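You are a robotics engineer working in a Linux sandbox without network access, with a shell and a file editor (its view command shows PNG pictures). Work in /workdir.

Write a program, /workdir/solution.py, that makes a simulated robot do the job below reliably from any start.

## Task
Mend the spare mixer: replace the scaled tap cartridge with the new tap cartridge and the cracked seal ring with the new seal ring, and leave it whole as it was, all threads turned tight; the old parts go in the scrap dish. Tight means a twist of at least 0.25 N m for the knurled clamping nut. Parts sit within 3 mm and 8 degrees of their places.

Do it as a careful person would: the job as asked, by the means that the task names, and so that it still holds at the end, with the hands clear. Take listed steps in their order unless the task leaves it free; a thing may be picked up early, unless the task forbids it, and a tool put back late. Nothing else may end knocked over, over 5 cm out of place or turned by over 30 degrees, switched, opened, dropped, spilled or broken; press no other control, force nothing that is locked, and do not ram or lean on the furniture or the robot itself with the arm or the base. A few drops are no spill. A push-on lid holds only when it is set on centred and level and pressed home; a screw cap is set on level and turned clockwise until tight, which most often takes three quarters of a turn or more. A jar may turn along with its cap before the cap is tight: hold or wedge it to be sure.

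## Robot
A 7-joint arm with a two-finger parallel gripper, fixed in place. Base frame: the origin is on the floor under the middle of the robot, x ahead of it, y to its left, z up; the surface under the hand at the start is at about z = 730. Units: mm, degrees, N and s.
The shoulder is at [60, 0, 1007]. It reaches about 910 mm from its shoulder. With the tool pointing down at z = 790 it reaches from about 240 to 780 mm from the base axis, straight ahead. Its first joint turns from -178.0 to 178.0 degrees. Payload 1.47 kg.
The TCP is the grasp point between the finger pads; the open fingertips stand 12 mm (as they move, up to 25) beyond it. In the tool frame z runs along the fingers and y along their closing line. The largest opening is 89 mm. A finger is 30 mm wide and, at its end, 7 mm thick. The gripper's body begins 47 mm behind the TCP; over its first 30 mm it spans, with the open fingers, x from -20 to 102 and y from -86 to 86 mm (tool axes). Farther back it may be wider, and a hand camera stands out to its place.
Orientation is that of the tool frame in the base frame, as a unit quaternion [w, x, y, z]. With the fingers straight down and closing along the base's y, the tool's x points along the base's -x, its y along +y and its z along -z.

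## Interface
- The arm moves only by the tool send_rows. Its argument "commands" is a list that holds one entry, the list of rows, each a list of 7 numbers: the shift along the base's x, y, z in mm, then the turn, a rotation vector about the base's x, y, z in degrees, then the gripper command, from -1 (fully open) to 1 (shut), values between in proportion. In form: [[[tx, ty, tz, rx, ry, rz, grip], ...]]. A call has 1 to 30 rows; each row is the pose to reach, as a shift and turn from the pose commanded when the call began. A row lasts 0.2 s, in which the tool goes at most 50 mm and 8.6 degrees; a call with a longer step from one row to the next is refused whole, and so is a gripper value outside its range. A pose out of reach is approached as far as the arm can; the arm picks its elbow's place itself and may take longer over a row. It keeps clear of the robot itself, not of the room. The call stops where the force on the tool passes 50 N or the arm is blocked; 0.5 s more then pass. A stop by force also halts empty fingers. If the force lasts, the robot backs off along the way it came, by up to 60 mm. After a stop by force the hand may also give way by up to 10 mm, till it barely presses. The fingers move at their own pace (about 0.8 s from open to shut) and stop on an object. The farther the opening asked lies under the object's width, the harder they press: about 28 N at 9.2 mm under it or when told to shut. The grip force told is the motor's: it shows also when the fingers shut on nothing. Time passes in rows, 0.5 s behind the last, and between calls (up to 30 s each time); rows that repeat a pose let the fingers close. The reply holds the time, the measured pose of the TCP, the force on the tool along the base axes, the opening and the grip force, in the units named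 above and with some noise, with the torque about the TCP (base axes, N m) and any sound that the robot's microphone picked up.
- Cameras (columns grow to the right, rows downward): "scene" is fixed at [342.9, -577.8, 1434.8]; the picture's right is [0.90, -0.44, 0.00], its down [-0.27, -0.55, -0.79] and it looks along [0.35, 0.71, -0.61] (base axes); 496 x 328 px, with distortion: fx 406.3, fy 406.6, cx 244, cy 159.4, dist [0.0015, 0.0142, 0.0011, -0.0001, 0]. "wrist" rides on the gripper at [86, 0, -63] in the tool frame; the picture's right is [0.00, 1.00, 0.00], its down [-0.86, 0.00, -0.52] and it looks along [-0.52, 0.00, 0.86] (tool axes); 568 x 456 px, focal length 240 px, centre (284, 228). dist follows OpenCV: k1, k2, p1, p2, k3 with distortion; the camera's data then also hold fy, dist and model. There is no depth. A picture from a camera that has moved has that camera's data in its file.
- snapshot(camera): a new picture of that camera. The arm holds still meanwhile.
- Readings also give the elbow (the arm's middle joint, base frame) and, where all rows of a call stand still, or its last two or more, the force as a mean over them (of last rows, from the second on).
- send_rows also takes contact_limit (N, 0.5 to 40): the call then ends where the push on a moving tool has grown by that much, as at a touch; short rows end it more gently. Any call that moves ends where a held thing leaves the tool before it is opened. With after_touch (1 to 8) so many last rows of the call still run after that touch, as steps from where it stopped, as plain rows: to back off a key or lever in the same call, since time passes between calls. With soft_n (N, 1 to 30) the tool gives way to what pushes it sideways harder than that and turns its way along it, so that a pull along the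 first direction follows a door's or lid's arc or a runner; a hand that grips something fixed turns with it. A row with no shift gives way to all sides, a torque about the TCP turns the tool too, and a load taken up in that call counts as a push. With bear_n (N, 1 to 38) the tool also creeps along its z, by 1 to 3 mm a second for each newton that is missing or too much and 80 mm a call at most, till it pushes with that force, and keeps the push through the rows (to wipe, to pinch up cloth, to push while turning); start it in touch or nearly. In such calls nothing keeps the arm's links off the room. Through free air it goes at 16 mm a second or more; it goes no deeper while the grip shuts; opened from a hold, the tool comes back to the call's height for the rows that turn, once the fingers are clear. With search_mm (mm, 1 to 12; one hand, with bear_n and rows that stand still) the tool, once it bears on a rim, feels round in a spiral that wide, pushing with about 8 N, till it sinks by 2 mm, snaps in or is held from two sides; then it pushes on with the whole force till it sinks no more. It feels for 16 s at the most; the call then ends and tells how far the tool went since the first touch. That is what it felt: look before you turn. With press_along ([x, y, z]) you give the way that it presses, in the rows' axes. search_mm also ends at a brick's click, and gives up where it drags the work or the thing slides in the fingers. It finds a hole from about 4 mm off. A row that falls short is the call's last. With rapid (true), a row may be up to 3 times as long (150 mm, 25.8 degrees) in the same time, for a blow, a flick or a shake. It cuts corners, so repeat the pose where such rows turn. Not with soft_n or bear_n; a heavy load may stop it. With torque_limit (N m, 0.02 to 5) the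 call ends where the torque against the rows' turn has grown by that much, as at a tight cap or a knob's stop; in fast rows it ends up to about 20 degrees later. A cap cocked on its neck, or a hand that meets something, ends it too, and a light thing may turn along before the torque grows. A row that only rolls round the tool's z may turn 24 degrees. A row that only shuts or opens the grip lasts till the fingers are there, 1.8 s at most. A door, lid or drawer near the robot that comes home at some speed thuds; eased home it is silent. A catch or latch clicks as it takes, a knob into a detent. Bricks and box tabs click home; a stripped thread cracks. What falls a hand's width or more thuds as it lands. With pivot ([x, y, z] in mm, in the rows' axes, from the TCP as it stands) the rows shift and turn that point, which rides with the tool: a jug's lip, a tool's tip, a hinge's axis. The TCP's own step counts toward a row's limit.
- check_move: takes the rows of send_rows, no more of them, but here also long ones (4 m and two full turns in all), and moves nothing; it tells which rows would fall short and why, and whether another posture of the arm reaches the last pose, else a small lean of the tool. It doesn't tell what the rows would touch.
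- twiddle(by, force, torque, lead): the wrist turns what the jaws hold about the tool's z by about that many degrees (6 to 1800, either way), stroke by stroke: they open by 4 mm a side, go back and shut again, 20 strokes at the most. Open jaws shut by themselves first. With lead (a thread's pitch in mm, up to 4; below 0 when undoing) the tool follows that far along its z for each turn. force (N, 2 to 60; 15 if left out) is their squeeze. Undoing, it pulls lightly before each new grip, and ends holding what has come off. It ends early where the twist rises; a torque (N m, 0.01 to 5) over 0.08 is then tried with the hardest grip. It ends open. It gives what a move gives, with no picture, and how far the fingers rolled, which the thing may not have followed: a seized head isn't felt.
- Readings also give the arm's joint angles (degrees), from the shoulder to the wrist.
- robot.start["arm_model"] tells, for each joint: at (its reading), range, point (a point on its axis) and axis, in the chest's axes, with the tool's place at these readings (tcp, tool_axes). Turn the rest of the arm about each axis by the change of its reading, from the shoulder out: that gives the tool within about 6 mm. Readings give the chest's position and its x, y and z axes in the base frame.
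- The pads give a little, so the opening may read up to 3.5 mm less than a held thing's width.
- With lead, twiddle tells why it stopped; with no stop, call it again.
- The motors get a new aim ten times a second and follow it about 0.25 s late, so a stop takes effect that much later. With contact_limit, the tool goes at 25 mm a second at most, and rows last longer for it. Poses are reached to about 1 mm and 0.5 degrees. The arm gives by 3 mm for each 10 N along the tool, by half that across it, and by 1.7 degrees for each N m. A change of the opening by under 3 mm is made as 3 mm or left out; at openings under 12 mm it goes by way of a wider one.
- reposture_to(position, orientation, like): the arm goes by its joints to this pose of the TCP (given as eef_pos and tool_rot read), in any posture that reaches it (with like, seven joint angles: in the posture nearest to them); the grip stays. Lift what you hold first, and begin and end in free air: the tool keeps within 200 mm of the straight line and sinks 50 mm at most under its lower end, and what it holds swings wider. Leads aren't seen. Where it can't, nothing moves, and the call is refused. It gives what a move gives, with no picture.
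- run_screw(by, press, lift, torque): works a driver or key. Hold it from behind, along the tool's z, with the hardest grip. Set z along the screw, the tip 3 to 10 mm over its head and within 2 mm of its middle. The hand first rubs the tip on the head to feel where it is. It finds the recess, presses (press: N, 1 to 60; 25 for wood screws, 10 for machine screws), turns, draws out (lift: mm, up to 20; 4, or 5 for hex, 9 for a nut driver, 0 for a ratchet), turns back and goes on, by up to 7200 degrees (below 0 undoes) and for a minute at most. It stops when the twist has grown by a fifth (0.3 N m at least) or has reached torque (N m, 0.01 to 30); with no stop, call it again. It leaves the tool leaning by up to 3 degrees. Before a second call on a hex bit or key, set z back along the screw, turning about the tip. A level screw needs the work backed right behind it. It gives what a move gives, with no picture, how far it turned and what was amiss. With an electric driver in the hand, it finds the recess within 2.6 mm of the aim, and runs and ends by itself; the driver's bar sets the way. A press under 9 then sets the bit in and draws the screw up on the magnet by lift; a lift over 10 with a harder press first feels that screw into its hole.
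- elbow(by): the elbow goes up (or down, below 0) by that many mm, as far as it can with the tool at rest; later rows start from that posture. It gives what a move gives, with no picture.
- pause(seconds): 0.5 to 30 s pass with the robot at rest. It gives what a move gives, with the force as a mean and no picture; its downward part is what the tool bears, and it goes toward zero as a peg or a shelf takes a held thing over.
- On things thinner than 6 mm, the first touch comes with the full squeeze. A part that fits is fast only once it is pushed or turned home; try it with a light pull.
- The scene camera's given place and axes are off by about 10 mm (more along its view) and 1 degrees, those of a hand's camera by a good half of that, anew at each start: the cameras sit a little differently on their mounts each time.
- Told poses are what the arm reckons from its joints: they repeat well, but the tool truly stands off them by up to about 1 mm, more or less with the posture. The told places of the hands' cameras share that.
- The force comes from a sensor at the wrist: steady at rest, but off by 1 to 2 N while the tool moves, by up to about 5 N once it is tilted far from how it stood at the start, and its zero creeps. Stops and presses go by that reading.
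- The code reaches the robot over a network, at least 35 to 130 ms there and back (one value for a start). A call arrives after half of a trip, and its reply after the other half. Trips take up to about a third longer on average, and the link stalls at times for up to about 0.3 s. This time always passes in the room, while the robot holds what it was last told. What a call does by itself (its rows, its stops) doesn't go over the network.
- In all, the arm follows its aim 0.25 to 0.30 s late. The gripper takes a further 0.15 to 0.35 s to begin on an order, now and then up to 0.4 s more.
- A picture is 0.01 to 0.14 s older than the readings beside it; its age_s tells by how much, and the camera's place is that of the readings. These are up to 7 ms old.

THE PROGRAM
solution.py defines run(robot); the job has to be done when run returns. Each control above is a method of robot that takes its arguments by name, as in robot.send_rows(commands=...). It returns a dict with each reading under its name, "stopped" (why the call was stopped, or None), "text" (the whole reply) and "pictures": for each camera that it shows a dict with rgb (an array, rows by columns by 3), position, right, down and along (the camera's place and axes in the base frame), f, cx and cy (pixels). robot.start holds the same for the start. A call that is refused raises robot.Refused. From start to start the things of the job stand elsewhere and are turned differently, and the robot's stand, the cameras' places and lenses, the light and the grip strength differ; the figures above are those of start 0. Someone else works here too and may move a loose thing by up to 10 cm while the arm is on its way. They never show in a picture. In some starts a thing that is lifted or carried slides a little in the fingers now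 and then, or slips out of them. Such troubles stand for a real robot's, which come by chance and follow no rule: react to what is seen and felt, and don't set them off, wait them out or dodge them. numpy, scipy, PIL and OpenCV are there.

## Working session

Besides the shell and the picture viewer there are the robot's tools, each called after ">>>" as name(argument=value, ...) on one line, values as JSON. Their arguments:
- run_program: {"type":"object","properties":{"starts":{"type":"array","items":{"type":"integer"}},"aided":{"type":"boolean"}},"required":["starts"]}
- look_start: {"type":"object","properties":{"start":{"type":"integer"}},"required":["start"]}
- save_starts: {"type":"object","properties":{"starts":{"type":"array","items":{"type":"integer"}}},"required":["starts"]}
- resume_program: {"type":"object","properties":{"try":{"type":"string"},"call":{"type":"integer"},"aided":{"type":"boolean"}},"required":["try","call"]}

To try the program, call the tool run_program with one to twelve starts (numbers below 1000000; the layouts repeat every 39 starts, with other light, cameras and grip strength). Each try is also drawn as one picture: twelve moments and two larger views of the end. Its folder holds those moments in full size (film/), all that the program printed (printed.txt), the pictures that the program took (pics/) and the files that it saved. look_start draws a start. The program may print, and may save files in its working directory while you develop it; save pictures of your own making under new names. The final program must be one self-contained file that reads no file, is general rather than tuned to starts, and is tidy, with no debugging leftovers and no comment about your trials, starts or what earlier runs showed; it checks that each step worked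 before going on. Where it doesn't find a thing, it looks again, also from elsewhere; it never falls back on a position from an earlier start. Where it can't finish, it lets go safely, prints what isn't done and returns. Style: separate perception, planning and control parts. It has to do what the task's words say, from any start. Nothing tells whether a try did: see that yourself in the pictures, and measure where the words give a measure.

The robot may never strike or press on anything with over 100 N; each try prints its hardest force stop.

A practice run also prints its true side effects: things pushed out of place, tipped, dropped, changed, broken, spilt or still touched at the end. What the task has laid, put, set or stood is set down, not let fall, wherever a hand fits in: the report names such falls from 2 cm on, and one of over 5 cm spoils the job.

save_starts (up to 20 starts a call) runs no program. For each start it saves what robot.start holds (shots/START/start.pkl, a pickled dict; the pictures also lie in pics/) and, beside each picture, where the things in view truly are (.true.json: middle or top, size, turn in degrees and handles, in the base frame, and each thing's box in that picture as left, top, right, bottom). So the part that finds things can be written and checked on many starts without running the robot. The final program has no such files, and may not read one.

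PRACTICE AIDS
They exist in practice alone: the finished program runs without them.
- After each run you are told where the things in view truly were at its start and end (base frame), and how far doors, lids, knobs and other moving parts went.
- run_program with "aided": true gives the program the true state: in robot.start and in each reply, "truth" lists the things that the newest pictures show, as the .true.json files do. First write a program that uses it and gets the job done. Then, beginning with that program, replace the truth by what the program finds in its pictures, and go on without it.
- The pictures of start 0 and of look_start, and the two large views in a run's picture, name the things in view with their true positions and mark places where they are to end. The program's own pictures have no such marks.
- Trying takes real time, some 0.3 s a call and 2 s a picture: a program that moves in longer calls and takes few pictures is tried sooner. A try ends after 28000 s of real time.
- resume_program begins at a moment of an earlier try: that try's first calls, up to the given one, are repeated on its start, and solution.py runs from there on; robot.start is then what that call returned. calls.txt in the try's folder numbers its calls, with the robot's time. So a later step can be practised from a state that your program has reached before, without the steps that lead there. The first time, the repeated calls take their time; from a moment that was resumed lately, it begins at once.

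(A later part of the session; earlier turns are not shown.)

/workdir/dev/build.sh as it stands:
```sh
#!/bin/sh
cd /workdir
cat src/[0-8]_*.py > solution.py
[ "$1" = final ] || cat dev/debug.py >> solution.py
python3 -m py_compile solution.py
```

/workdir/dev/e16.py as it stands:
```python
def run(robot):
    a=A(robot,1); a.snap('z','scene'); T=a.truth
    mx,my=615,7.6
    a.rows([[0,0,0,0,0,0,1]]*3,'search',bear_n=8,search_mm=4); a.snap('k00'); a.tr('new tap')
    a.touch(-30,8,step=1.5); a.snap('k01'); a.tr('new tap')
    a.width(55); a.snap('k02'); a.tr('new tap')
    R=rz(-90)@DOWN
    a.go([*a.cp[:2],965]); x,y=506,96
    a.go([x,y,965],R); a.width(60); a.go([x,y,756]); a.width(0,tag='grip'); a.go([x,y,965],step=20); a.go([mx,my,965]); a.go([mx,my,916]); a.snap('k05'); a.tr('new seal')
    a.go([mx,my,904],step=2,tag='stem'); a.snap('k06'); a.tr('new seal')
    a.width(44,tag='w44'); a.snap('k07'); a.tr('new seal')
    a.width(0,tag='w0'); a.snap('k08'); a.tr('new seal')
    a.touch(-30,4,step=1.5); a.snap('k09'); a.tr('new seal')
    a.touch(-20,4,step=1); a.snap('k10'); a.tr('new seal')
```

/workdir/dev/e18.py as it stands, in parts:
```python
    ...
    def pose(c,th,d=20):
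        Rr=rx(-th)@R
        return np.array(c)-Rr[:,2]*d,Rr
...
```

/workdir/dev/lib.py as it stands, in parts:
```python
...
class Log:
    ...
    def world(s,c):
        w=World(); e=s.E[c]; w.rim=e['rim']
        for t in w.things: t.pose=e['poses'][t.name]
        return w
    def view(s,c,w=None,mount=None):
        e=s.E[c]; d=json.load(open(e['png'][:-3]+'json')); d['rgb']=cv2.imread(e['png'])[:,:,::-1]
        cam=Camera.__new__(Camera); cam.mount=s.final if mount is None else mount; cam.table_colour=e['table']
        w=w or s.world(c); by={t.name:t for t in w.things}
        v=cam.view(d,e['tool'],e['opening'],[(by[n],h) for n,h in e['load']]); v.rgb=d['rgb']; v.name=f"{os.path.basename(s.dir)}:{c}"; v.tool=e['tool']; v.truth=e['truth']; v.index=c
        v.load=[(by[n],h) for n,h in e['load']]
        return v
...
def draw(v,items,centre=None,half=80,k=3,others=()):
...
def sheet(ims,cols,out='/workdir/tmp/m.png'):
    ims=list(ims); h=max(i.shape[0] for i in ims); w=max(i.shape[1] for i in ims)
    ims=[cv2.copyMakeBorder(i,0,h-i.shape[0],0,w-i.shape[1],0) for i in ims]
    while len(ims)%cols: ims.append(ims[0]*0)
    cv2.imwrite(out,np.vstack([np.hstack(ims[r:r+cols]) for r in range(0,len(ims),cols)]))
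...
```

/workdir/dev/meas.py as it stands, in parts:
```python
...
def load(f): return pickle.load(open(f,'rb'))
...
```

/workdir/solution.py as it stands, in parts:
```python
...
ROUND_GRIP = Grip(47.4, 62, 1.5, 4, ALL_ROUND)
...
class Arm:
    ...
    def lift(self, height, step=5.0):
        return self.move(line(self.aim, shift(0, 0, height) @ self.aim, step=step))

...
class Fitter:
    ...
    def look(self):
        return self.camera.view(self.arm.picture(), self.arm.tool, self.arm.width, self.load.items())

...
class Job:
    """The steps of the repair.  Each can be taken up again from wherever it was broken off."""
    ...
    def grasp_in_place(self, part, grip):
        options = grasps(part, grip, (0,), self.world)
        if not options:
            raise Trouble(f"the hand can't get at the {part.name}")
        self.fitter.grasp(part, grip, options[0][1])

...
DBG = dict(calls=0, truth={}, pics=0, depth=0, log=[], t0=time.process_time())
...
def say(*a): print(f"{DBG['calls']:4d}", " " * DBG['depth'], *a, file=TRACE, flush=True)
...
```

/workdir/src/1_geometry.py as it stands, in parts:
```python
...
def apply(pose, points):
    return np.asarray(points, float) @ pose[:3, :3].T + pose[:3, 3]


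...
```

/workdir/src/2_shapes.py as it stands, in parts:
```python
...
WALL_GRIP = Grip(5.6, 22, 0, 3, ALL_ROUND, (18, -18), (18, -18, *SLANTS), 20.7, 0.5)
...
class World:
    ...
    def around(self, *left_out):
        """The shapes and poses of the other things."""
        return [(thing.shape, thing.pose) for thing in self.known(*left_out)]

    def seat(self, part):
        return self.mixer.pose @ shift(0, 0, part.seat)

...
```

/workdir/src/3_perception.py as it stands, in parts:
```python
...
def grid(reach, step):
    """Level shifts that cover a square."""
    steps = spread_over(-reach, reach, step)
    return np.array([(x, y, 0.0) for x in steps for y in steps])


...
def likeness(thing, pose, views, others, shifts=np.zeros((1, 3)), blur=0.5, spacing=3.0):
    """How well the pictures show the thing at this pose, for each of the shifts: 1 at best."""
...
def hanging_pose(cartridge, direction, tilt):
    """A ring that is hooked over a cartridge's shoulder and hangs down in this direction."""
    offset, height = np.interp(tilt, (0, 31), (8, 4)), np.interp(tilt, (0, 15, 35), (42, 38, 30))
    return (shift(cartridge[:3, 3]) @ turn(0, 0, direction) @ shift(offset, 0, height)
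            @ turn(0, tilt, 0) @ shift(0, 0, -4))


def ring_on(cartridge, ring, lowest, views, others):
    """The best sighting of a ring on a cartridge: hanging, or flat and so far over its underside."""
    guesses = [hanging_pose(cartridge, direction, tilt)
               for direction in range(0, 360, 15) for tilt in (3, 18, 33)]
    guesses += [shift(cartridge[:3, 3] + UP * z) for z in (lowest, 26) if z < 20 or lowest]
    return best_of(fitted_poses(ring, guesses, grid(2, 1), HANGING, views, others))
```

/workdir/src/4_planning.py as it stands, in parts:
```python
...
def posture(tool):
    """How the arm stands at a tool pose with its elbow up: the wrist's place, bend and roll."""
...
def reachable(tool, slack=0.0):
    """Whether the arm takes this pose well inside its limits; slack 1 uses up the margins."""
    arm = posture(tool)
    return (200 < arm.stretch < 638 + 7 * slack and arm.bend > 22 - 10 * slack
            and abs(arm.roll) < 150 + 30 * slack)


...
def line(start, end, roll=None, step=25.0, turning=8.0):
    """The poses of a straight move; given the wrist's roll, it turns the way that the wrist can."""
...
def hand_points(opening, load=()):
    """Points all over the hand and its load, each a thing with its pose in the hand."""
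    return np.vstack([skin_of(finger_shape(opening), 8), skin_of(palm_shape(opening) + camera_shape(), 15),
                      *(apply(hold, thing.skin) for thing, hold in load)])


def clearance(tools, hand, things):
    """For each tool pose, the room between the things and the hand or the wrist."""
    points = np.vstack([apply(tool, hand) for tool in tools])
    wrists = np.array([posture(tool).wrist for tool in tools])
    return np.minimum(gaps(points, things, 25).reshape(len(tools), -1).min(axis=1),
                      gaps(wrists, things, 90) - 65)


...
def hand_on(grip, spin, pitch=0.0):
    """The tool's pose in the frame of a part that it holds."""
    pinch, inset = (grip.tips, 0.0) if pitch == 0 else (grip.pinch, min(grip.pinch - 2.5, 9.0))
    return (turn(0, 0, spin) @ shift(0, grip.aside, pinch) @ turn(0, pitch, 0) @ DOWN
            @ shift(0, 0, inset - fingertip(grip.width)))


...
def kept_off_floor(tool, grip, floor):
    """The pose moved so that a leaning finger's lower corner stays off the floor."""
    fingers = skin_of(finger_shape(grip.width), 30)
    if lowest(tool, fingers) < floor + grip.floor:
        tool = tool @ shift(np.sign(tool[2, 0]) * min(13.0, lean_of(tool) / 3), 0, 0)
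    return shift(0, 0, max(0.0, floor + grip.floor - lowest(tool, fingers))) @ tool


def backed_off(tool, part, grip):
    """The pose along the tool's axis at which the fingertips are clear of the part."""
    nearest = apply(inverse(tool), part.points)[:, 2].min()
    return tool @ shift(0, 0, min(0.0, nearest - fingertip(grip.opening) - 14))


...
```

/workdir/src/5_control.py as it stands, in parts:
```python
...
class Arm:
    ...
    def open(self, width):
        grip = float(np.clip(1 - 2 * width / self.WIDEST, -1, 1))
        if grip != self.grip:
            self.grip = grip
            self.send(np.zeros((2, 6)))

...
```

View /workdir/tmp/m.png

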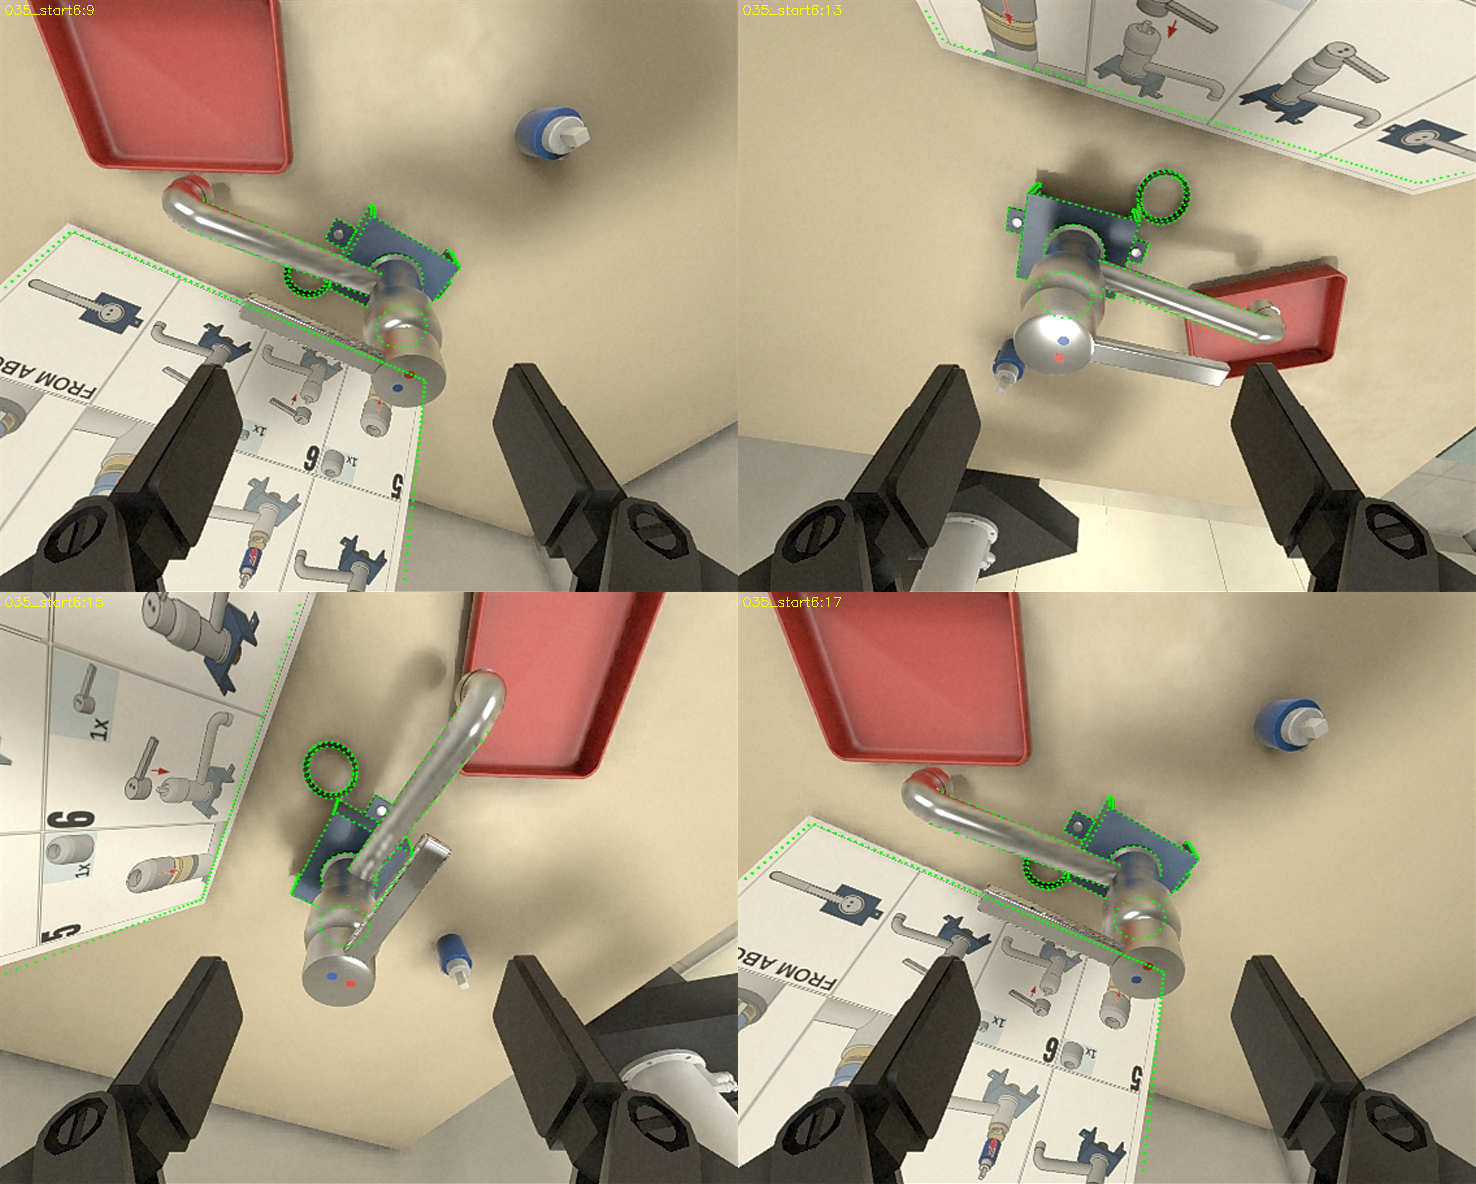

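```bash
cd /workdir && cat dev/plan.py && python3 - <<'E'
exec(open('dev/lib.py').read())
L=Log('035_start6'); cs=list(L.E)
w=L.world(cs[-1]); w.new_cartridge.pose=w.seat(w.new_cartridge); part=w.new_ring; grip=WALL_GRIP
print(L.E[9]['truth']['tap leaflet'], apply(w.card.pose,(62.8,0,134)))
hand=hand_points(grip.opening); out=[]
for spin,pitch in itertools.product(grip.spins,(18,-18,30,-30,45,-45,0)):
    ideal=part.pose@hand_on(grip,spin,pitch); tool=kept_off_floor(ideal,grip,730); entry=backed_off(tool,part,grip)
    rooms={t.name:clearance(line(entry,tool,step=20)+[entry],hand,[t]).min() for t in (w.mixer,w.card,w.dish,w.new_cartridge)}
    out.append((min(rooms.values()),spin,pitch,reachable(tool),reachable(entry,.5),posture(tool).stretch,posture(tool).roll,posture(tool).bend,tool[2,3]-ideal[2,3],min(rooms,key=rooms.get)))
for o in sorted(out,reverse=True)[:22]: print([round(x,1) if isinstance(x,float) else x for x in o])
E
```

```text
exec(open('/workdir/dev/lib.py').read())
def d(p): return 'NONE' if p is None else 'w%.0f l%.0f r%.0f'%(p[0].width,lean_of(p[1]),posture(p[1]).roll)
for s in (list(map(int,sys.argv[1:])) or range(39)):
    w=layout(s); o=f'{s:2d}'
    for part in (w.handle,w.dome,w.nut):
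        g=grasps(part,part.grips[0],(0,),w)
        if not g: o+=f' NOGRASP {part.name}'; continue
        hold=hold_of(part,part.grips[0],g[0][1]); part.pose=None
        part.pose=best_goal(part,part.grips[0],inverse(hold),free_spots(part,w),w)[1]
        if part.pose is None: o+=f' NOPARK {part.name}'
    c,r=w.old_cartridge,w.old_ring
    if not grasps(r,ROUND_GRIP._replace(spins=(90,270)),(0,),w): o+=' NORING'
    r.pose=hanging_pose(c.pose,heading(c.pose[:3,1]),35); g=grasps(c,STEM_GRIP,(0,),w); rider=inverse(c.pose)@r.pose
    hold=hold_of(c,STEM_GRIP,g[0][1]); c.pose=r.pose=None
    sp=unhooking_spots(c,rider,w); cost,c.pose=best_goal(c,STEM_GRIP,inverse(hold),sp,w)
    ok=[levelling(hanging_pose(c.pose,heading(c.pose[:3,1])+a,35),c.pose,c.pose[2,3]+1,w.known(c),1) is not None for a in (-20,-10,0,10,20)]
    o+=f' unhook n={len(sp)} {cost:.0f} dish={w.in_dish(c)} {"".join(str(int(x)) for x in ok)}'; r.pose=c.pose
    c=w.new_cartridge; p=transfer(c,[(0,w.seat(c))],w); o+=' | cart '+d(p)
    if p is None: o+=' move '+d(transfer(c,free_spots(c,w),w))
    c.pose=w.seat(c); r=w.new_ring; g=hooking_spots(c,w); p=transfer(r,g,w); o+=f' | hook {len(g)} ring '+d(p)
    if p is None: o+=' move '+d(transfer(r,free_spots(r,w),w))
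    print(o,flush=True)
{'name': 'tap leaflet', 'centre': [536.0, -709.0, 863.0], 'size': [420.0, 193.0, 265.0], 'yaw': -135.0, 'tilt': 0, 'foot_top_z': [730.0, 995.0]} [ 518.44 -689.18  864.  ]
[10.5, 240, 18, False, False, 678.9, -124.2, 87.2, 2.6, 'mixer']
[8.4, 240, 30, False, False, 708.5, -127.3, 94.5, 5.4, 'card']
[7.5, 210, -18, False, False, 649.2, -78.1, 79.7, 2.6, 'mixer']
[6.2, 225, 0, False, True, 641.1, -102.3, 68.7, 0.5, 'mixer']
[6.1, 225, 45, False, False, 707.2, -119.9, 95.5, 9.2, 'mixer']
[6.1, 225, 18, False, False, 662.2, -111.0, 82.9, 2.6, 'mixer']
[6.1, 225, 30, False, False, 680.3, -115.6, 88.1, 5.4, 'mixer']
[5.9, 195, 0, False, True, 640.7, -73.1, 68.5, 0.5, 'mixer']
[5.9, 210, 0, False, False, 641.6, -87.7, 68.9, 0.5, 'mixer']
[5.7, 315, 18, False, False, 697.1, 170.3, 95.8, 2.6, 'mixer']
[5.6, 240, 0, False, True, 639.3, -116.9, 67.8, 0.5, 'mixer']
[5.1, 210, -30, False, False, 659.1, -72.5, 83.1, 5.4, 'mixer']
[4.1, 180, 0, False, True, 638.5, -58.5, 67.4, 0.5, 'card']
[4.0, 255, 18, False, False, 692.2, -137.2, 90.7, 2.6, 'new cartridge']
[3.8, 225, -18, True, True, 629.7, -87.8, 62.5, 2.6, 'mixer']
[3.1, 255, 30, False, False, 731.7, -139.2, 99.7, 5.4, 'card']
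[2.4, 240, 45, False, False, 748.1, -129.7, 103.8, 9.2, 'card']
[2.1, 75, -45, False, False, 757.5, 37.7, 111.6, 9.2, 'mixer']
[1.9, 120, 0, True, True, 620.4, 0.7, 61.2, 0.5, 'mixer']
[0.9, 315, 0, False, False, 616.7, 169.0, 60.2, 0.5, 'mixer']
[0.7, 330, 18, False, False, 685.6, 157.0, 94.5, 2.6, 'mixer']
[0.2, 225, -30, True, True, 628.2, -77.8, 63.9, 5.4, 'mixer']
```

```bash
cd /workdir && cat dev/e16.py | tail -8; for r in 019 020 021 022 024; do echo "== $r";  cut -c1-170 runs/${r}_start1/printed.txt | head -44; done | head -150
```

```text
    R=rz(-90)@DOWN
    a.go([*a.cp[:2],965]); x,y=506,96
    a.go([x,y,965],R); a.width(60); a.go([x,y,756]); a.width(0,tag='grip'); a.go([x,y,965],step=20); a.go([mx,my,965]); a.go([mx,my,916]); a.snap('k05'); a.tr('new seal')
    a.go([mx,my,904],step=2,tag='stem'); a.snap('k06'); a.tr('new seal')
    a.width(44,tag='w44'); a.snap('k07'); a.tr('new seal')
    a.width(0,tag='w0'); a.snap('k08'); a.tr('new seal')
    a.touch(-30,4,step=1.5); a.snap('k09'); a.tr('new seal')
    a.touch(-20,4,step=1); a.snap('k10'); a.tr('new seal')
== 019
[3 pre] p=[631.    8.  884.4] y=-90.2 F=[ 0.3  0.5 -0.4] Tz=0.02 w=23.8 g=0 j7=-86 
[5 touch] p=[631.    7.1 858.5] y=-90.2 F=[ 0.5  0.4 -0.5] Tz=0.03 w=23.8 g=0 j7=-86 
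   TRUTH cracked seal ring [615.0, 8.0, 836.0] -90.0 0 [832.0, 840.0]
[7 w17] p=[631.    7.1 858.6] y=-90.2 F=[ 0.3  0.3 -0.3] Tz=0.02 w=16.8 g=0 j7=-86 
[9 w15] p=[631.    7.1 858.6] y=-90.2 F=[ 0.4  0.4 -0.3] Tz=0.02 w=14.8 g=0 j7=-86 
[11 w14] p=[631.1   7.  858.6] y=-90.1 F=[ 0.4  0.3 -0.3] Tz=0.02 w=13.7 g=0 j7=-86 
   TRUTH cracked seal ring [615.0, 8.0, 836.0] -90.0 0 [832.0, 840.0]
[13 up] p=[630.9   7.3 861.1] y=-90.2 F=[ 0.6  0.4 -0.6] Tz=0.01 w=13.7 g=0 j7=-86 
   TRUTH cracked seal ring [615.0, 8.0, 836.0] -90.0 0 [832.0, 840.0]
[15 up] p=[630.9   6.9 863.1] y=-90.2 F=[ 0.5  0.5 -0.5] Tz=0.02 w=13.7 g=0 j7=-86 
   TRUTH cracked seal ring [614.0, 8.0, 836.0] -91.0 0 [832.0, 840.0]
[17 up] p=[630.5   7.1 864.9] y=-90.2 F=[ 0.5  0.4 -0.5] Tz=0.02 w=13.7 g=0 j7=-86 
   TRUTH cracked seal ring [614.0, 8.0, 836.0] -91.0 0 [832.0, 840.0]
[19 up] p=[630.9   7.4 866.8] y=-90.1 F=[ 0.2 -0.1 -0.6] Tz=0.01 w=13.7 g=0 j7=-86 
   TRUTH cracked seal ring [614.0, 8.0, 836.0] -91.0 0 [832.0, 840.0]
[21 up] p=[630.9   7.5 869. ] y=-90.2 F=[ 0.3  0.  -0.9] Tz=0.02 w=13.7 g=0 j7=-86 
   TRUTH cracked seal ring [614.0, 8.0, 836.0] -91.0 0 [832.0, 840.0]
[23 up] p=[630.8   7.5 871. ] y=-90.2 F=[ 0.4  0.2 -0.6] Tz=0.01 w=13.7 g=0 j7=-86 
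   TRUTH cracked seal ring [614.0, 8.0, 836.0] -91.0 0 [832.0, 840.0]
[25 up] p=[630.4   7.4 873.1] y=-90.2 F=[ 0.5  0.5 -0.6] Tz=0.01 w=13.7 g=0 j7=-86 
   TRUTH cracked seal ring [614.0, 8.0, 836.0] -91.0 0 [832.0, 840.0]
[27 up] p=[630.3   7.2 874.9] y=-90.2 F=[ 0.3  0.4 -0.6] Tz=0.01 w=13.7 g=0 j7=-86 
   TRUTH cracked seal ring [614.0, 8.0, 836.0] -91.0 0 [832.0, 840.0]
[29 shut] p=[630.3   7.2 874.8] y=-90.2 F=[ 0.4  0.5 -0.5] Tz=0.01 w=0.0 g=22 j7=-86 
   TRUTH cracked seal ring [614.0, 8.0, 836.0] -91.0 0 [832.0, 840.0]
[31 up] p=[631.5   7.4 884.6] y=-90.2 F=[ 0.4  0.4 -0.4] Tz=0.01 w=0.0 g=23 j7=-86 
   TRUTH cracked seal ring [614.0, 8.0, 836.0] -91.0 0 [832.0, 840.0]
[33 up] p=[630.7   7.3 945. ] y=-90.2 F=[ 0.3  0.4 -0.6] Tz=0.01 w=0.0 g=22 j7=-87 
   TRUTH cracked seal ring [614.0, 8.0, 836.0] -91.0 0 [832.0, 840.0]
== 020
[3 pre] p=[631.7   7.  885. ] y=-90.2 F=[ 0.5  0.5 -0.2] Tz=0.0 w=23.8 g=0 j7=-86 
[5 touch] p=[631.8   7.  858.6] y=-90.1 F=[ 0.6  0.3 -0.3] Tz=0.01 w=23.8 g=0 j7=-86 
   TRUTH cracked seal ring [615.0, 8.0, 836.0] -90.0 0 [832.0, 840.0]
[8 w12] p=[631.3   7.1 858.4] y=-90.1 F=[-1.6 -0.6 -0.2] Tz=0.05 w=12.5 g=2 j7=-86 
[10 w11] p=[631.2   7.3 858.7] y=-89.8 F=[-1.4 -0.3 -0.3] Tz=0.1 w=12.9 g=4 j7=-86 
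[12 w10] p=[631.2   7.3 858.9] y=-89.7 F=[-1.3 -0.6 -0.5] Tz=0.13 w=12.5 g=8 j7=-86 
   TRUTH cracked seal ring [614.0, 8.0, 836.0] -90.0 0 [832.0, 840.0]
[14 up] p=[631.2   7.3 858.9] y=-89.7 F=[-0.5 -2.  -4.6] Tz=0.15 w=12.5 g=7 j7=-86 
   TRUTH cracked seal ring [614.0, 8.0, 836.0] -90.0 0 [832.0, 840.0]
[16 up] p=[631.2   7.4 858.9] y=-89.7 F=[ 0.8 -2.3 -8.9] Tz=0.15 w=12.5 g=8 j7=-86 
   TRUTH cracked seal ring [614.0, 8.0, 836.0] -90.0 0 [832.0, 840.0]
[18 up] p=[631.2   7.4 859. ] y=-89.7 F=[  2.6  -2.2 -12.3] Tz=0.15 w=12.1 g=8 j7=-86 
   TRUTH cracked seal ring [614.0, 8.0, 836.0] -90.0 0 [832.0, 840.0]
[20 up] p=[631.3   7.3 859.2] y=-89.7 F=[  4.5  -2.2 -15.4] Tz=0.15 w=12.1 g=8 j7=-86 
   TRUTH cracked seal ring [614.0, 8.0, 836.0] -90.0 0 [832.0, 841.0]
[22 up] p=[631.3   7.3 859.5] y=-89.8 F=[  5.6  -2.1 -17.1] Tz=0.1 w=12.1 g=8 j7=-86 
   TRUTH cracked seal ring [614.0, 8.0, 837.0] -90.0 0 [833.0, 841.0]
[24 up] p=[631.4   7.1 860.4] y=-89.8 F=[  6.6  -2.1 -18.9] Tz=0.08 w=12.1 g=8 j7=-86 
   TRUTH cracked seal ring [614.0, 8.0, 838.0] -90.0 0 [833.0, 842.0]
[26 up] p=[631.6   7.1 862.5] y=-89.8 F=[-1.7 -1.1 -3. ] Tz=0.0 w=12.5 g=8 j7=-86 stops so far: 1, the hardest at 50 N | stopped in row 3: the force on the tool passed it
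   TRUTH cracked seal ring [614.0, 8.0, 840.0] -90.0 0 [836.0, 844.0]
[28 shut] p=[631.5   7.1 862.5] y=-89.8 F=[ 0.4  0.7 -0.8] Tz=0.0 w=12.1 g=28 j7=-86 stops so far: 1, the hardest at 50 N
   TRUTH cracked seal ring [614.0, 8.0, 840.0] -90.0 1 [835.0, 844.0]
[30 up] p=[631.4   7.1 862.5] y=-89.8 F=[  8.8   0.8 -17.1] Tz=0.02 w=12.1 g=28 j7=-86 stops so far: 1, the hardest at 50 N
   TRUTH cracked seal ring [614.0, 8.0, 840.0] -90.0 1 [835.0, 844.0]
[32 up] p=[630.3   6.9 864.3] y=-89.8 F=[-0.1  0.1 -0.1] Tz=0.0 w=21.8 g=0 j7=-86 stops so far: 2, the hardest at 56 N | stopped in row 3: the force on the tool passed it
   TRUTH cracked seal ring [615.0, 7.0, 836.0] -90.0 0 [832.0, 840.0]
== 021
[3 pre] p=[631.5   7.4 881.4] y=-90.2 F=[ 0.3  0.4 -0.3] Tz=0.01 w=0.0 g=21 j7=-86 
[4 rim] p=[631.3   7.1 872.1] y=-90.2 F=[0.  0.3 0.3] Tz=0.02 w=0.0 g=21 j7=-86 stopped in row 20: the force on the tool changed by as much as was asked
[7 pre] p=[631.9   7.4 884.9] y=-90.2 F=[ 0.6  0.4 -0.5] Tz=0.02 w=17.9 g=0 j7=-86 
[9 touch] p=[631.9   7.3 860.3] y=-90.2 F=[ 0.6  0.3 -0.3] Tz=0.02 w=17.9 g=0 j7=-86 
   TRUTH cracked seal ring [615.0, 8.0, 836.0] -90.0 0 [832.0, 840.0]
[11 side] p=[631.9   7.3 860.7] y=-90.2 F=[ 0.5  0.4 -0.2] Tz=0.01 w=17.9 g=0 j7=-86 
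[12 side] p=[631.4   7.8 860.7] y=-90.2 F=[ 0.6  0.3 -0.3] Tz=0.01 w=17.9 g=0 j7=-86 
[13 side] p=[629.5   7.3 860.7] y=-90.2 F=[ 0.6  0.4 -0.3] Tz=0.0 w=17.9 g=0 j7=-86 
[14 side] p=[629.5   7.3 860.7] y=-90.2 F=[ 0.5  0.4 -0.3] Tz=0.0 w=17.9 g=0 j7=-86 
[15 side] p=[628.8   8.  860.5] y=-90.2 F=[ 0.6  0.5 -0.4] Tz=0.01 w=17.9 g=0 j7=-86 
[16 side] p=[628.3   7.2 860.6] y=-90.2 F=[ 1.1  0.8 -0.6] Tz=0.0 w=17.9 g=0 j7=-86 
[17 side] p=[628.    7.3 860.7] y=-90.2 F=[ 3.  -0.4 -0.9] Tz=0.0 w=18.3 g=2 j7=-86 
   TRUTH cracked seal ring [614.0, 8.0, 836.0] -90.0 0 [832.0, 840.0]
[19 up] p=[627.9   7.1 861. ] y=-90.2 F=[ 4.7 -0.3 -3.3] Tz=0.0 w=18.7 g=2 j7=-86 
   TRUTH cracked seal ring [614.0, 8.0, 836.0] -90.0 1 [832.0, 841.0]
[21 up] p=[628.2   7.5 863.8] y=-90.2 F=[ 2.3  0.3 -1.3] Tz=0.01 w=18.3 g=1 j7=-86 
   TRUTH cracked seal ring [614.0, 8.0, 838.0] -90.0 4 [832.0, 844.0]
[23 up] p=[628.1   7.4 864.9] y=-90.2 F=[ 4.  -0.2 -2.8] Tz=0.01 w=18.3 g=2 j7=-86 
   TRUTH cracked seal ring [614.0, 8.0, 838.0] -90.0 5 [832.0, 845.0]
[25 up] p=[628.1   7.3 867.8] y=-90.2 F=[ 2.   0.2 -1.5] Tz=0.01 w=18.3 g=1 j7=-86 
   TRUTH cracked seal ring [615.0, 8.0, 839.0] -90.0 7 [832.0, 846.0]
[27 up] p=[628.    7.7 869.4] y=-90.2 F=[ 3.   0.  -2.1] Tz=0.02 w=18.3 g=1 j7=-86 
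   TRUTH cracked seal ring [615.0, 8.0, 839.0] -90.0 8 [831.0, 847.0]
[29 up] p=[627.6   7.6 872.2] y=-90.1 F=[ 0.4  0.2 -0.4] Tz=0.01 w=17.9 g=0 j7=-86 
   TRUTH cracked seal ring [615.0, 8.0, 836.0] -87.0 0 [832.0, 840.0]
[31 up] p=[627.5   7.4 874.2] y=-90.1 F=[ 0.5  0.3 -0.6] Tz=0.01 w=17.9 g=0 j7=-86 
   TRUTH cracked seal ring [615.0, 8.0, 836.0] -87.0 0 [832.0, 840.0]
[33 close] p=[631.8   7.4 874.1] y=-89.7 F=[ 0.6  0.5 -0.5] Tz=0.01 w=9.8 g=0 j7=-86 
   TRUTH cracked seal ring [615.0, 8.0, 836.0] -87.0 0 [832.0, 840.0]
[35 shut] p=[631.8   7.3 874.1] y=-90.2 F=[ 0.5  0.4 -0.6] Tz=0.0 w=0.0 g=23 j7=-86 
   TRUTH cracked seal ring [615.0, 8.0, 836.0] -87.0 0 [832.0, 840.0]
[37 up] p=[631.9   7.2 884.7] y=-90.2 F=[ 0.7  0.3 -0.5] Tz=0.0 w=0.0 g=24 j7=-86 
   TRUTH cracked seal ring [615.0, 8.0, 836.0] -87.0 0 [832.0, 840.0]
[39 up] p=[631.8   7.4 944.8] y=-90.2 F=[ 0.3  0.4 -0.5] Tz=0.01 w=0.0 g=23 j7=-87 
   TRUTH cracked seal ring [615.0, 8.0, 836.0] -87.0 0 [832.0, 840.0]
== 022
[5 ring] p=[614.6   7.9 857.7] y=-180.0 F=[ 0.4  0.3 -0.1] Tz=0.02 w=47.2 g=28 j7=1 
   TRUTH cracked seal ring [615.0, 8.0, 836.0] -90.0 0 [832.0, 840.0]
[7 up] p=[614.7   7.4 886.9] y=-180.0 F=[ 0.5  0.4 -0.5] Tz=0.0 w=47.2 g=28 j7=1 
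   TRUTH cracked seal ring [615.0, 8.0, 866.0] -90.0 0 [861.0, 870.0]
[9 shift] p=[622.7   7.5 886.8] y=-180.0 F=[ 0.6  0.4 -0.6] Tz=0.0 w=47.2 g=28 j7=1 
   TRUTH cracked seal ring [623.0, 8.0, 865.0] -90.0 0 [861.0, 869.0]
[11 touch] p=[622.8   7.5 885.7] y=-180.0 F=[0.4 0.6 0.1] Tz=0.0 w=47.2 g=28 j7=1 stopped in row 6: the force on the tool changed by as much as was asked
   TRUTH cracked seal ring [623.0, 8.0, 864.0] -90.0 0 [860.0, 868.0]
[13 open] p=[622.8   7.5 885.7] y=-180.0 F=[ 0.5  0.5 -0.4] Tz=-0.01 w=58.5 g=0 j7=1 
   TRUTH scaled tap cartridge [614.0, 8.0, 856.0] -89.0 0 [822.0, 890.0]
   TRUTH cracked seal ring [619.0, 8.0, 854.0] -86.0 31 [838.0, 870.0]
[19 stem] p=[614.4   7.6 899.6] y=-180.0 F=[ 0.4  0.4 -0.3] Tz=0.02 w=9.4 g=28 j7=1 
   TRUTH scaled tap cartridge [614.0, 8.0, 856.0] -89.0 0 [822.0, 890.0]
   TRUTH cracked seal ring [619.0, 9.0, 854.0] -87.0 31 [837.0, 870.0]
[21 up] p=[615.    7.3 939.7] y=-180.0 F=[ 0.5  0.4 -1. ] Tz=-0.01 w=9.4 g=28 j7=1 
   TRUTH scaled tap cartridge [615.0, 8.0, 896.0] -89.0 0 [862.0, 930.0]
   TRUTH cracked seal ring [619.0, 8.0, 892.0] -88.0 35 [875.0, 909.0]
[23 up] p=[614.5   7.8 999.7] y=-180.0 F=[ 0.4  0.3 -1.1] Tz=0.0 w=9.4 g=28 j7=1 
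   TRUTH scaled tap cartridge [614.0, 8.0, 956.0] -89.0 0 [922.0, 990.0]
   TRUTH cracked seal ring [618.0, 8.0, 952.0] -88.0 35 [935.0, 970.0]
[25 over] p=[ 611.8 -200.2 1000.2] y=-180.0 F=[ 0.6  0.6 -0.8] Tz=0.01 w=9.4 g=28 j7=-22 
   TRUTH scaled tap cartridge [612.0, -200.0, 957.0] -89.0 0 [922.0, 991.0]
   TRUTH cracked seal ring [616.0, -200.0, 952.0] -88.0 35 [935.0, 970.0]
== 024
[2 search] p=[612.1   7.6 876.3] y=179.3 F=[ 0.4  0.2 -0.2] Tz=0.02 w=34.7 g=27 j7=21 the tool went since the first touch: [-3.3, -0.3, -25.9] | stopped in row 3: it sank
   TRUTH new tap cartridge [614.0, 8.0, 856.0] -91.0 0 [822.0, 890.0]
[4 touch] p=[612.    7.6 876.3] y=179.3 F=[0.1 0.4 0.1] Tz=0.02 w=34.7 g=28 j7=21 stopped in row 4: the force on the tool changed by as much as was asked
   TRUTH new tap cartridge [614.0, 8.0, 856.0] -91.0 0 [822.0, 890.0]
   TRUTH new tap cartridge [614.0, 8.0, 856.0] -91.0 0 [822.0, 890.0]
[12 grip] p=[505.9  96.1 755.3] y=-90.0 F=[ 0.5  0.3 -0.3] Tz=0.01 w=21.4 g=28 j7=-44 
   TRUTH new seal ring [616.0, 7.0, 894.0] 68.0 0 [890.0, 899.0]
[17 stem] p=[614.9   7.4 903.5] y=-90.0 F=[ 0.6  0.4 -0.5] Tz=0.01 w=39.4 g=28 j7=-65 
   TRUTH new seal ring [615.0, 7.0, 883.0] 68.0 0 [879.0, 887.0]
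[19 w44] p=[615.    7.4 903.6] y=-90.0 F=[ 0.6  0.2 -0.4] Tz=0.01 w=60.8 g=18 j7=-65 
   TRUTH new seal ring [618.0, 7.0, 888.0] 68.0 4 [882.0, 894.0]
[21 w0] p=[615.    7.4 903.6] y=-90.0 F=[ 0.6  0.3 -0.4] Tz=0.02 w=61.6 g=25 j7=-65 
   TRUTH new seal ring [618.0, 7.0, 888.0] 68.0 4 [882.0, 894.0]
[23 touch] p=[619.    7.6 882.7] y=-90.2 F=[ 5.9 -0.4  8.1] Tz=0.03 w=50.3 g=7 j7=-64 stopped in row 20: the force on the tool changed by as much as was asked
   TRUTH new seal ring [620.0, 7.0, 867.0] 68.0 1 [862.0, 871.0]
[25 touch] p=[618.4   8.  881.9] y=-90.2 F=[ 0.6  0.2 -0.4] Tz=0.02 w=49.9 g=26 j7=-64 stopped in row 3: the force on the tool changed by as much as was asked
   TRUTH new seal ring [619.0, 7.0, 866.0] 68.0 0 [862.0, 870.0]
```

```bash
cd /workdir && cat > dev/exp.py <<'E'
# exp.py RUN CALL script.py : solution.py = program + overlay + beliefs of that moment + script (def exp(job, fitter, arm, world))
import sys,os,pickle,glob,numpy as np
run,call,script=sys.argv[1],int(sys.argv[2]),sys.argv[3]
L=pickle.load(open(f'/workdir/runs/{run}/log.pkl','rb')); e=[x for x in L if x['call']<=call][-1]; nxt=[x for x in L if x['call']>=call][0]
os.system('/workdir/dev/build.sh')
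t=lambda a: None if a is None else np.round(a,5).tolist()
state=dict(mount=t(L[-1]['mount']),table=t(e['table']),rim=t(nxt['rim']),poses={n:t(p) for n,p in nxt['poses'].items()})
open('/workdir/solution.py','a').write(f'''
STATE={state!r}
{open(script).read()}
def T(*names):
    DBG['job'].fitter.look()
    a=DBG['job'].arm
    say('  tcp',a.tool[:3,3],'w',a.width,'F',a.force,[(n.split()[0],t.get('centre'),t['yaw'],t.get('tilt')) for n,t in DBG['truth'].items() if any(k in n for k in names)])
def _run(robot):
    robot.start=dict(robot.start); robot.start['pictures']=robot.snapshot(camera='wrist')['pictures']
    job=Job(robot); f=job.fitter; f.camera.mount=np.array(STATE['mount']); f.camera.table_colour=np.float32(STATE['table']); f.first_picture=None
    job.world.rim=np.array(STATE['rim'])
    for t in job.world.things:
        p=STATE['poses'][t.name]
        if p is not None: t.pose=np.array(p); t.last_place=t.middle
    job.arm.grip=1.0 if robot.start['gripper_force']>10 else 1-2*job.arm.width/89
    exp(job,f,job.arm,job.world)
''')
E
cat > dev/x1.py <<'E'
def exp(job,f,arm,w):
    ring=w.old_ring; ring.pose=w.seat(ring)
    job.grasp_in_place(ring, ROUND_GRIP._replace(spins=(90,270))); f.load={}
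    arm.lift(24,3.0); T('cracked')
    for i in range(14):
        try: arm.lift(3,1.5)
        except Lost: say('lost')
        T('cracked')
    arm.lift(40,5); T('cracked','scaled')
E
grep -n -E "take_out_old|fit_ring|fit_nut" runs/035_start0/trace.txt; python3 dev/exp.py 035_start0 87 dev/x1.py; sed -n '/^ *8[0-9] /p' runs/035_start0/trace.txt | cut -c1-150
```

```text
36:  87  take_out_old_parts
79: 157  fit_ring
97: 185  fit_nut
  81    hold kept 0.46 [538.6 283.6 821.4] yaw -150 tilt 0 | err [0.6 0.6 0.4] truth yaw 55 tilt 0
  84      * send_rows {'contact_limit': 3} [538.3 282.9 759. ] F [ 0.3 -0.1  0.5] w 46.8 j7 8 stopped in row 10: touch
  87    locate clamping nut [87] 0.60 [538.2 282.8 741.5] yaw -148 tilt 0 | err [ 0.2  0.8 -0.5] truth yaw 55 tilt 0 0.1s
  87  take_out_old_parts
  87   grasp cracked ring
```

>>> resume_program(try="035_start0", call=87, aided=true)

```text
start 0: the program ran to its end; ended at 249 s after 37 calls; force stops 0; side effects: none; picture: runs/036_start0/film.png
truly, at the start (base frame, mm): new tap cartridge middle [674.0, 258.0, 764.0], turned 98.0 degrees; new seal ring middle [471.0, 36.0, 734.0], turned 53.0 degrees; dome cover middle [665.0, 58.0, 854.0], turned -90.0 degrees; tap handle middle [665.0, 19.0, 889.0], turned -90.0 degrees; scrap dish top [706.0, -168.0, 734.0], turned -92.0 degrees
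truly, at the end (base frame, mm): new tap cartridge middle [674.0, 258.0, 764.0], turned 98.0 degrees; new seal ring middle [471.0, 36.0, 734.0], turned 53.0 degrees; knurled clamping nut middle [538.0, 282.0, 742.0], turned 55.0 degrees; dome cover middle [540.0, -67.0, 750.0], turned -150.0 degrees; tap handle middle [501.0, 158.0, 743.0], turned -180.0 degrees; scaled tap cartridge middle [664.0, 58.0, 856.0], turned -90.0 degrees; cracked seal ring middle [664.0, 58.0, 845.0], turned -91.0 degrees; scrap dish top [706.0, -168.0, 734.0], turned -92.0 degrees; tap leaflet middle [921.0, 2.0, 863.0], turned -87.0 degrees; scrap dish middle [706.0, -168.0, 744.0], turned -92.0 degrees
```

```bash
cd /workdir && cut -c1-200 $(ls -d runs/*_start* | tail -1)/trace.txt
```

```text
   1  grasp cracked ring
   5   held w 47.3 [665.2  58.8 856.8] lean 0 j7 7/6
   7    tcp [664.6  58.7 881.2] w 47.3 F [ 0.  -0.3 -0.2] [('cracked', [665.0, 58.0, 860.0], -90.0, 0)]
   9    tcp [665.4  58.1 883.7] w 47.3 F [ 0.   0.1 -0.2] [('cracked', [665.0, 58.0, 863.0], -90.0, 0)]
  11    tcp [665.   58.3 886.6] w 47.3 F [ 0.1  0.  -0.1] [('cracked', [665.0, 58.0, 866.0], -90.0, 0)]
  13    tcp [664.6  58.4 889.5] w 47.3 F [ 0.1  0.2 -0.2] [('cracked', [665.0, 58.0, 869.0], -90.0, 0)]
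  15    tcp [664.6  58.1 892.7] w 47.3 F [ 0.1 -0.1 -0.4] [('cracked', [665.0, 58.0, 872.0], -90.0, 0)]
  17    tcp [664.5  58.3 895.5] w 47.3 F [ 0.1 -0.1 -0.5] [('cracked', [664.0, 58.0, 875.0], -90.0, 0)]
  19    tcp [664.9  58.3 898.6] w 47.3 F [ 0.1  0.  -0.5] [('cracked', [665.0, 58.0, 878.0], -90.0, 0)]
  21    tcp [664.8  58.8 901.8] w 47.3 F [ 0.4 -0.1 -0.4] [('cracked', [665.0, 58.0, 881.0], -90.0, 0)]
  23    tcp [664.5  58.7 904.8] w 47.3 F [-0.1  0.  -0.1] [('cracked', [665.0, 58.0, 884.0], -90.0, 0)]
  25    tcp [664.8  58.6 907.6] w 47.3 F [ 0.  -0.1 -0.4] [('cracked', [665.0, 58.0, 887.0], -90.0, 0)]
  27    tcp [664.8  58.6 910.8] w 47.3 F [ 0.   0.1 -0.3] [('cracked', [665.0, 58.0, 890.0], -90.0, 0)]
  29    tcp [664.8  58.5 913.6] w 46.3 F [-0.2  0.1  0. ] [('cracked', [664.0, 58.0, 890.0], -90.0, 0)]
  30    * send_rows {} [664.7  58.2 915.9] F [ 0.2  0.1 -0.1] w 15.6 j7 7 stopped in row 2: the held thing left the tool
  30  lost
  31    tcp [664.7  58.2 915.9] w 15.6 F [ 0.2  0.1 -0.1] [('cracked', [663.0, 58.0, 849.0], -92.0, 12)]
  33    tcp [664.7  58.2 919. ] w 0.0 F [ 0.1  0.2 -0.2] [('cracked', [664.0, 58.0, 845.0], -91.0, 17)]
  35    tcp [664.5  58.2 922.1] w 0.0 F [ 0.1  0.1 -0.1] [('cracked', [664.0, 58.0, 845.0], -91.0, 17)]
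  37    tcp [664.4  57.9 962. ] w 0.0 F [ 0.4  0.  -0.3] [('scaled', [664.0, 58.0, 856.0], -90.0, 0), ('cracked', [664.0, 58.0, 845.0], -91.0, 17)]
  37  cpu 1 s, mem 116 MB
```

```bash
cd /workdir && cat > dev/t12.py <<'E'
exec(open('/workdir/dev/lib.py').read())
ims=[]
for run,cs,new in (('035_start8',(224,226),1),('035_start8',(134,136),0),('035_start9',(200,202),1),('035_start7',(124,126),0)):
    L=Log(run); w=L.world(cs[0]); ring,c=(w.new_ring,w.new_cartridge) if new else (w.old_ring,w.old_cartridge)
    vs=[L.view(k,w) for k in cs]; s=ring_on(c.pose,ring,10 if new else 0,vs,w.around())
    print(run,s.score,[ (d,round(likeness(ring,hanging_pose(c.pose,d,32),vs,w.around(),grid(2,1)).max(),2)) for d in range(-180,180,30)])
    for v in vs: ims.append(draw(v,[(ring.shape,s.pose)],apply(c.pose,(0,0,35)),55,3.6,w.around()))
sheet(ims,4)
E
python3 dev/t12.py
```

```text
035_start8 0.27109574386612123 [(-180, 0.14), (-150, 0.18), (-120, 0.19), (-90, 0.21), (-60, 0.22), (-30, 0.25), (0, 0.26), (30, 0.27), (60, 0.26), (90, 0.23), (120, 0.17), (150, 0.18)]
035_start8 0.30594930413928845 [(-180, 0.18), (-150, 0.2), (-120, 0.22), (-90, 0.23), (-60, 0.24), (-30, 0.24), (0, 0.23), (30, 0.24), (60, 0.29), (90, 0.22), (120, 0.19), (150, 0.18)]
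035_start9 0.34872330703226556 [(-180, 0.24), (-150, 0.25), (-120, 0.26), (-90, 0.31), (-60, 0.32), (-30, 0.28), (0, 0.3), (30, 0.3), (60, 0.28), (90, 0.28), (120, 0.23), (150, 0.22)]
035_start7 0.4016892243320295 [(-180, 0.24), (-150, 0.23), (-120, 0.24), (-90, 0.19), (-60, 0.23), (-30, 0.21), (0, 0.18), (30, 0.16), (60, 0.15), (90, 0.14), (120, 0.16), (150, 0.2)]
```

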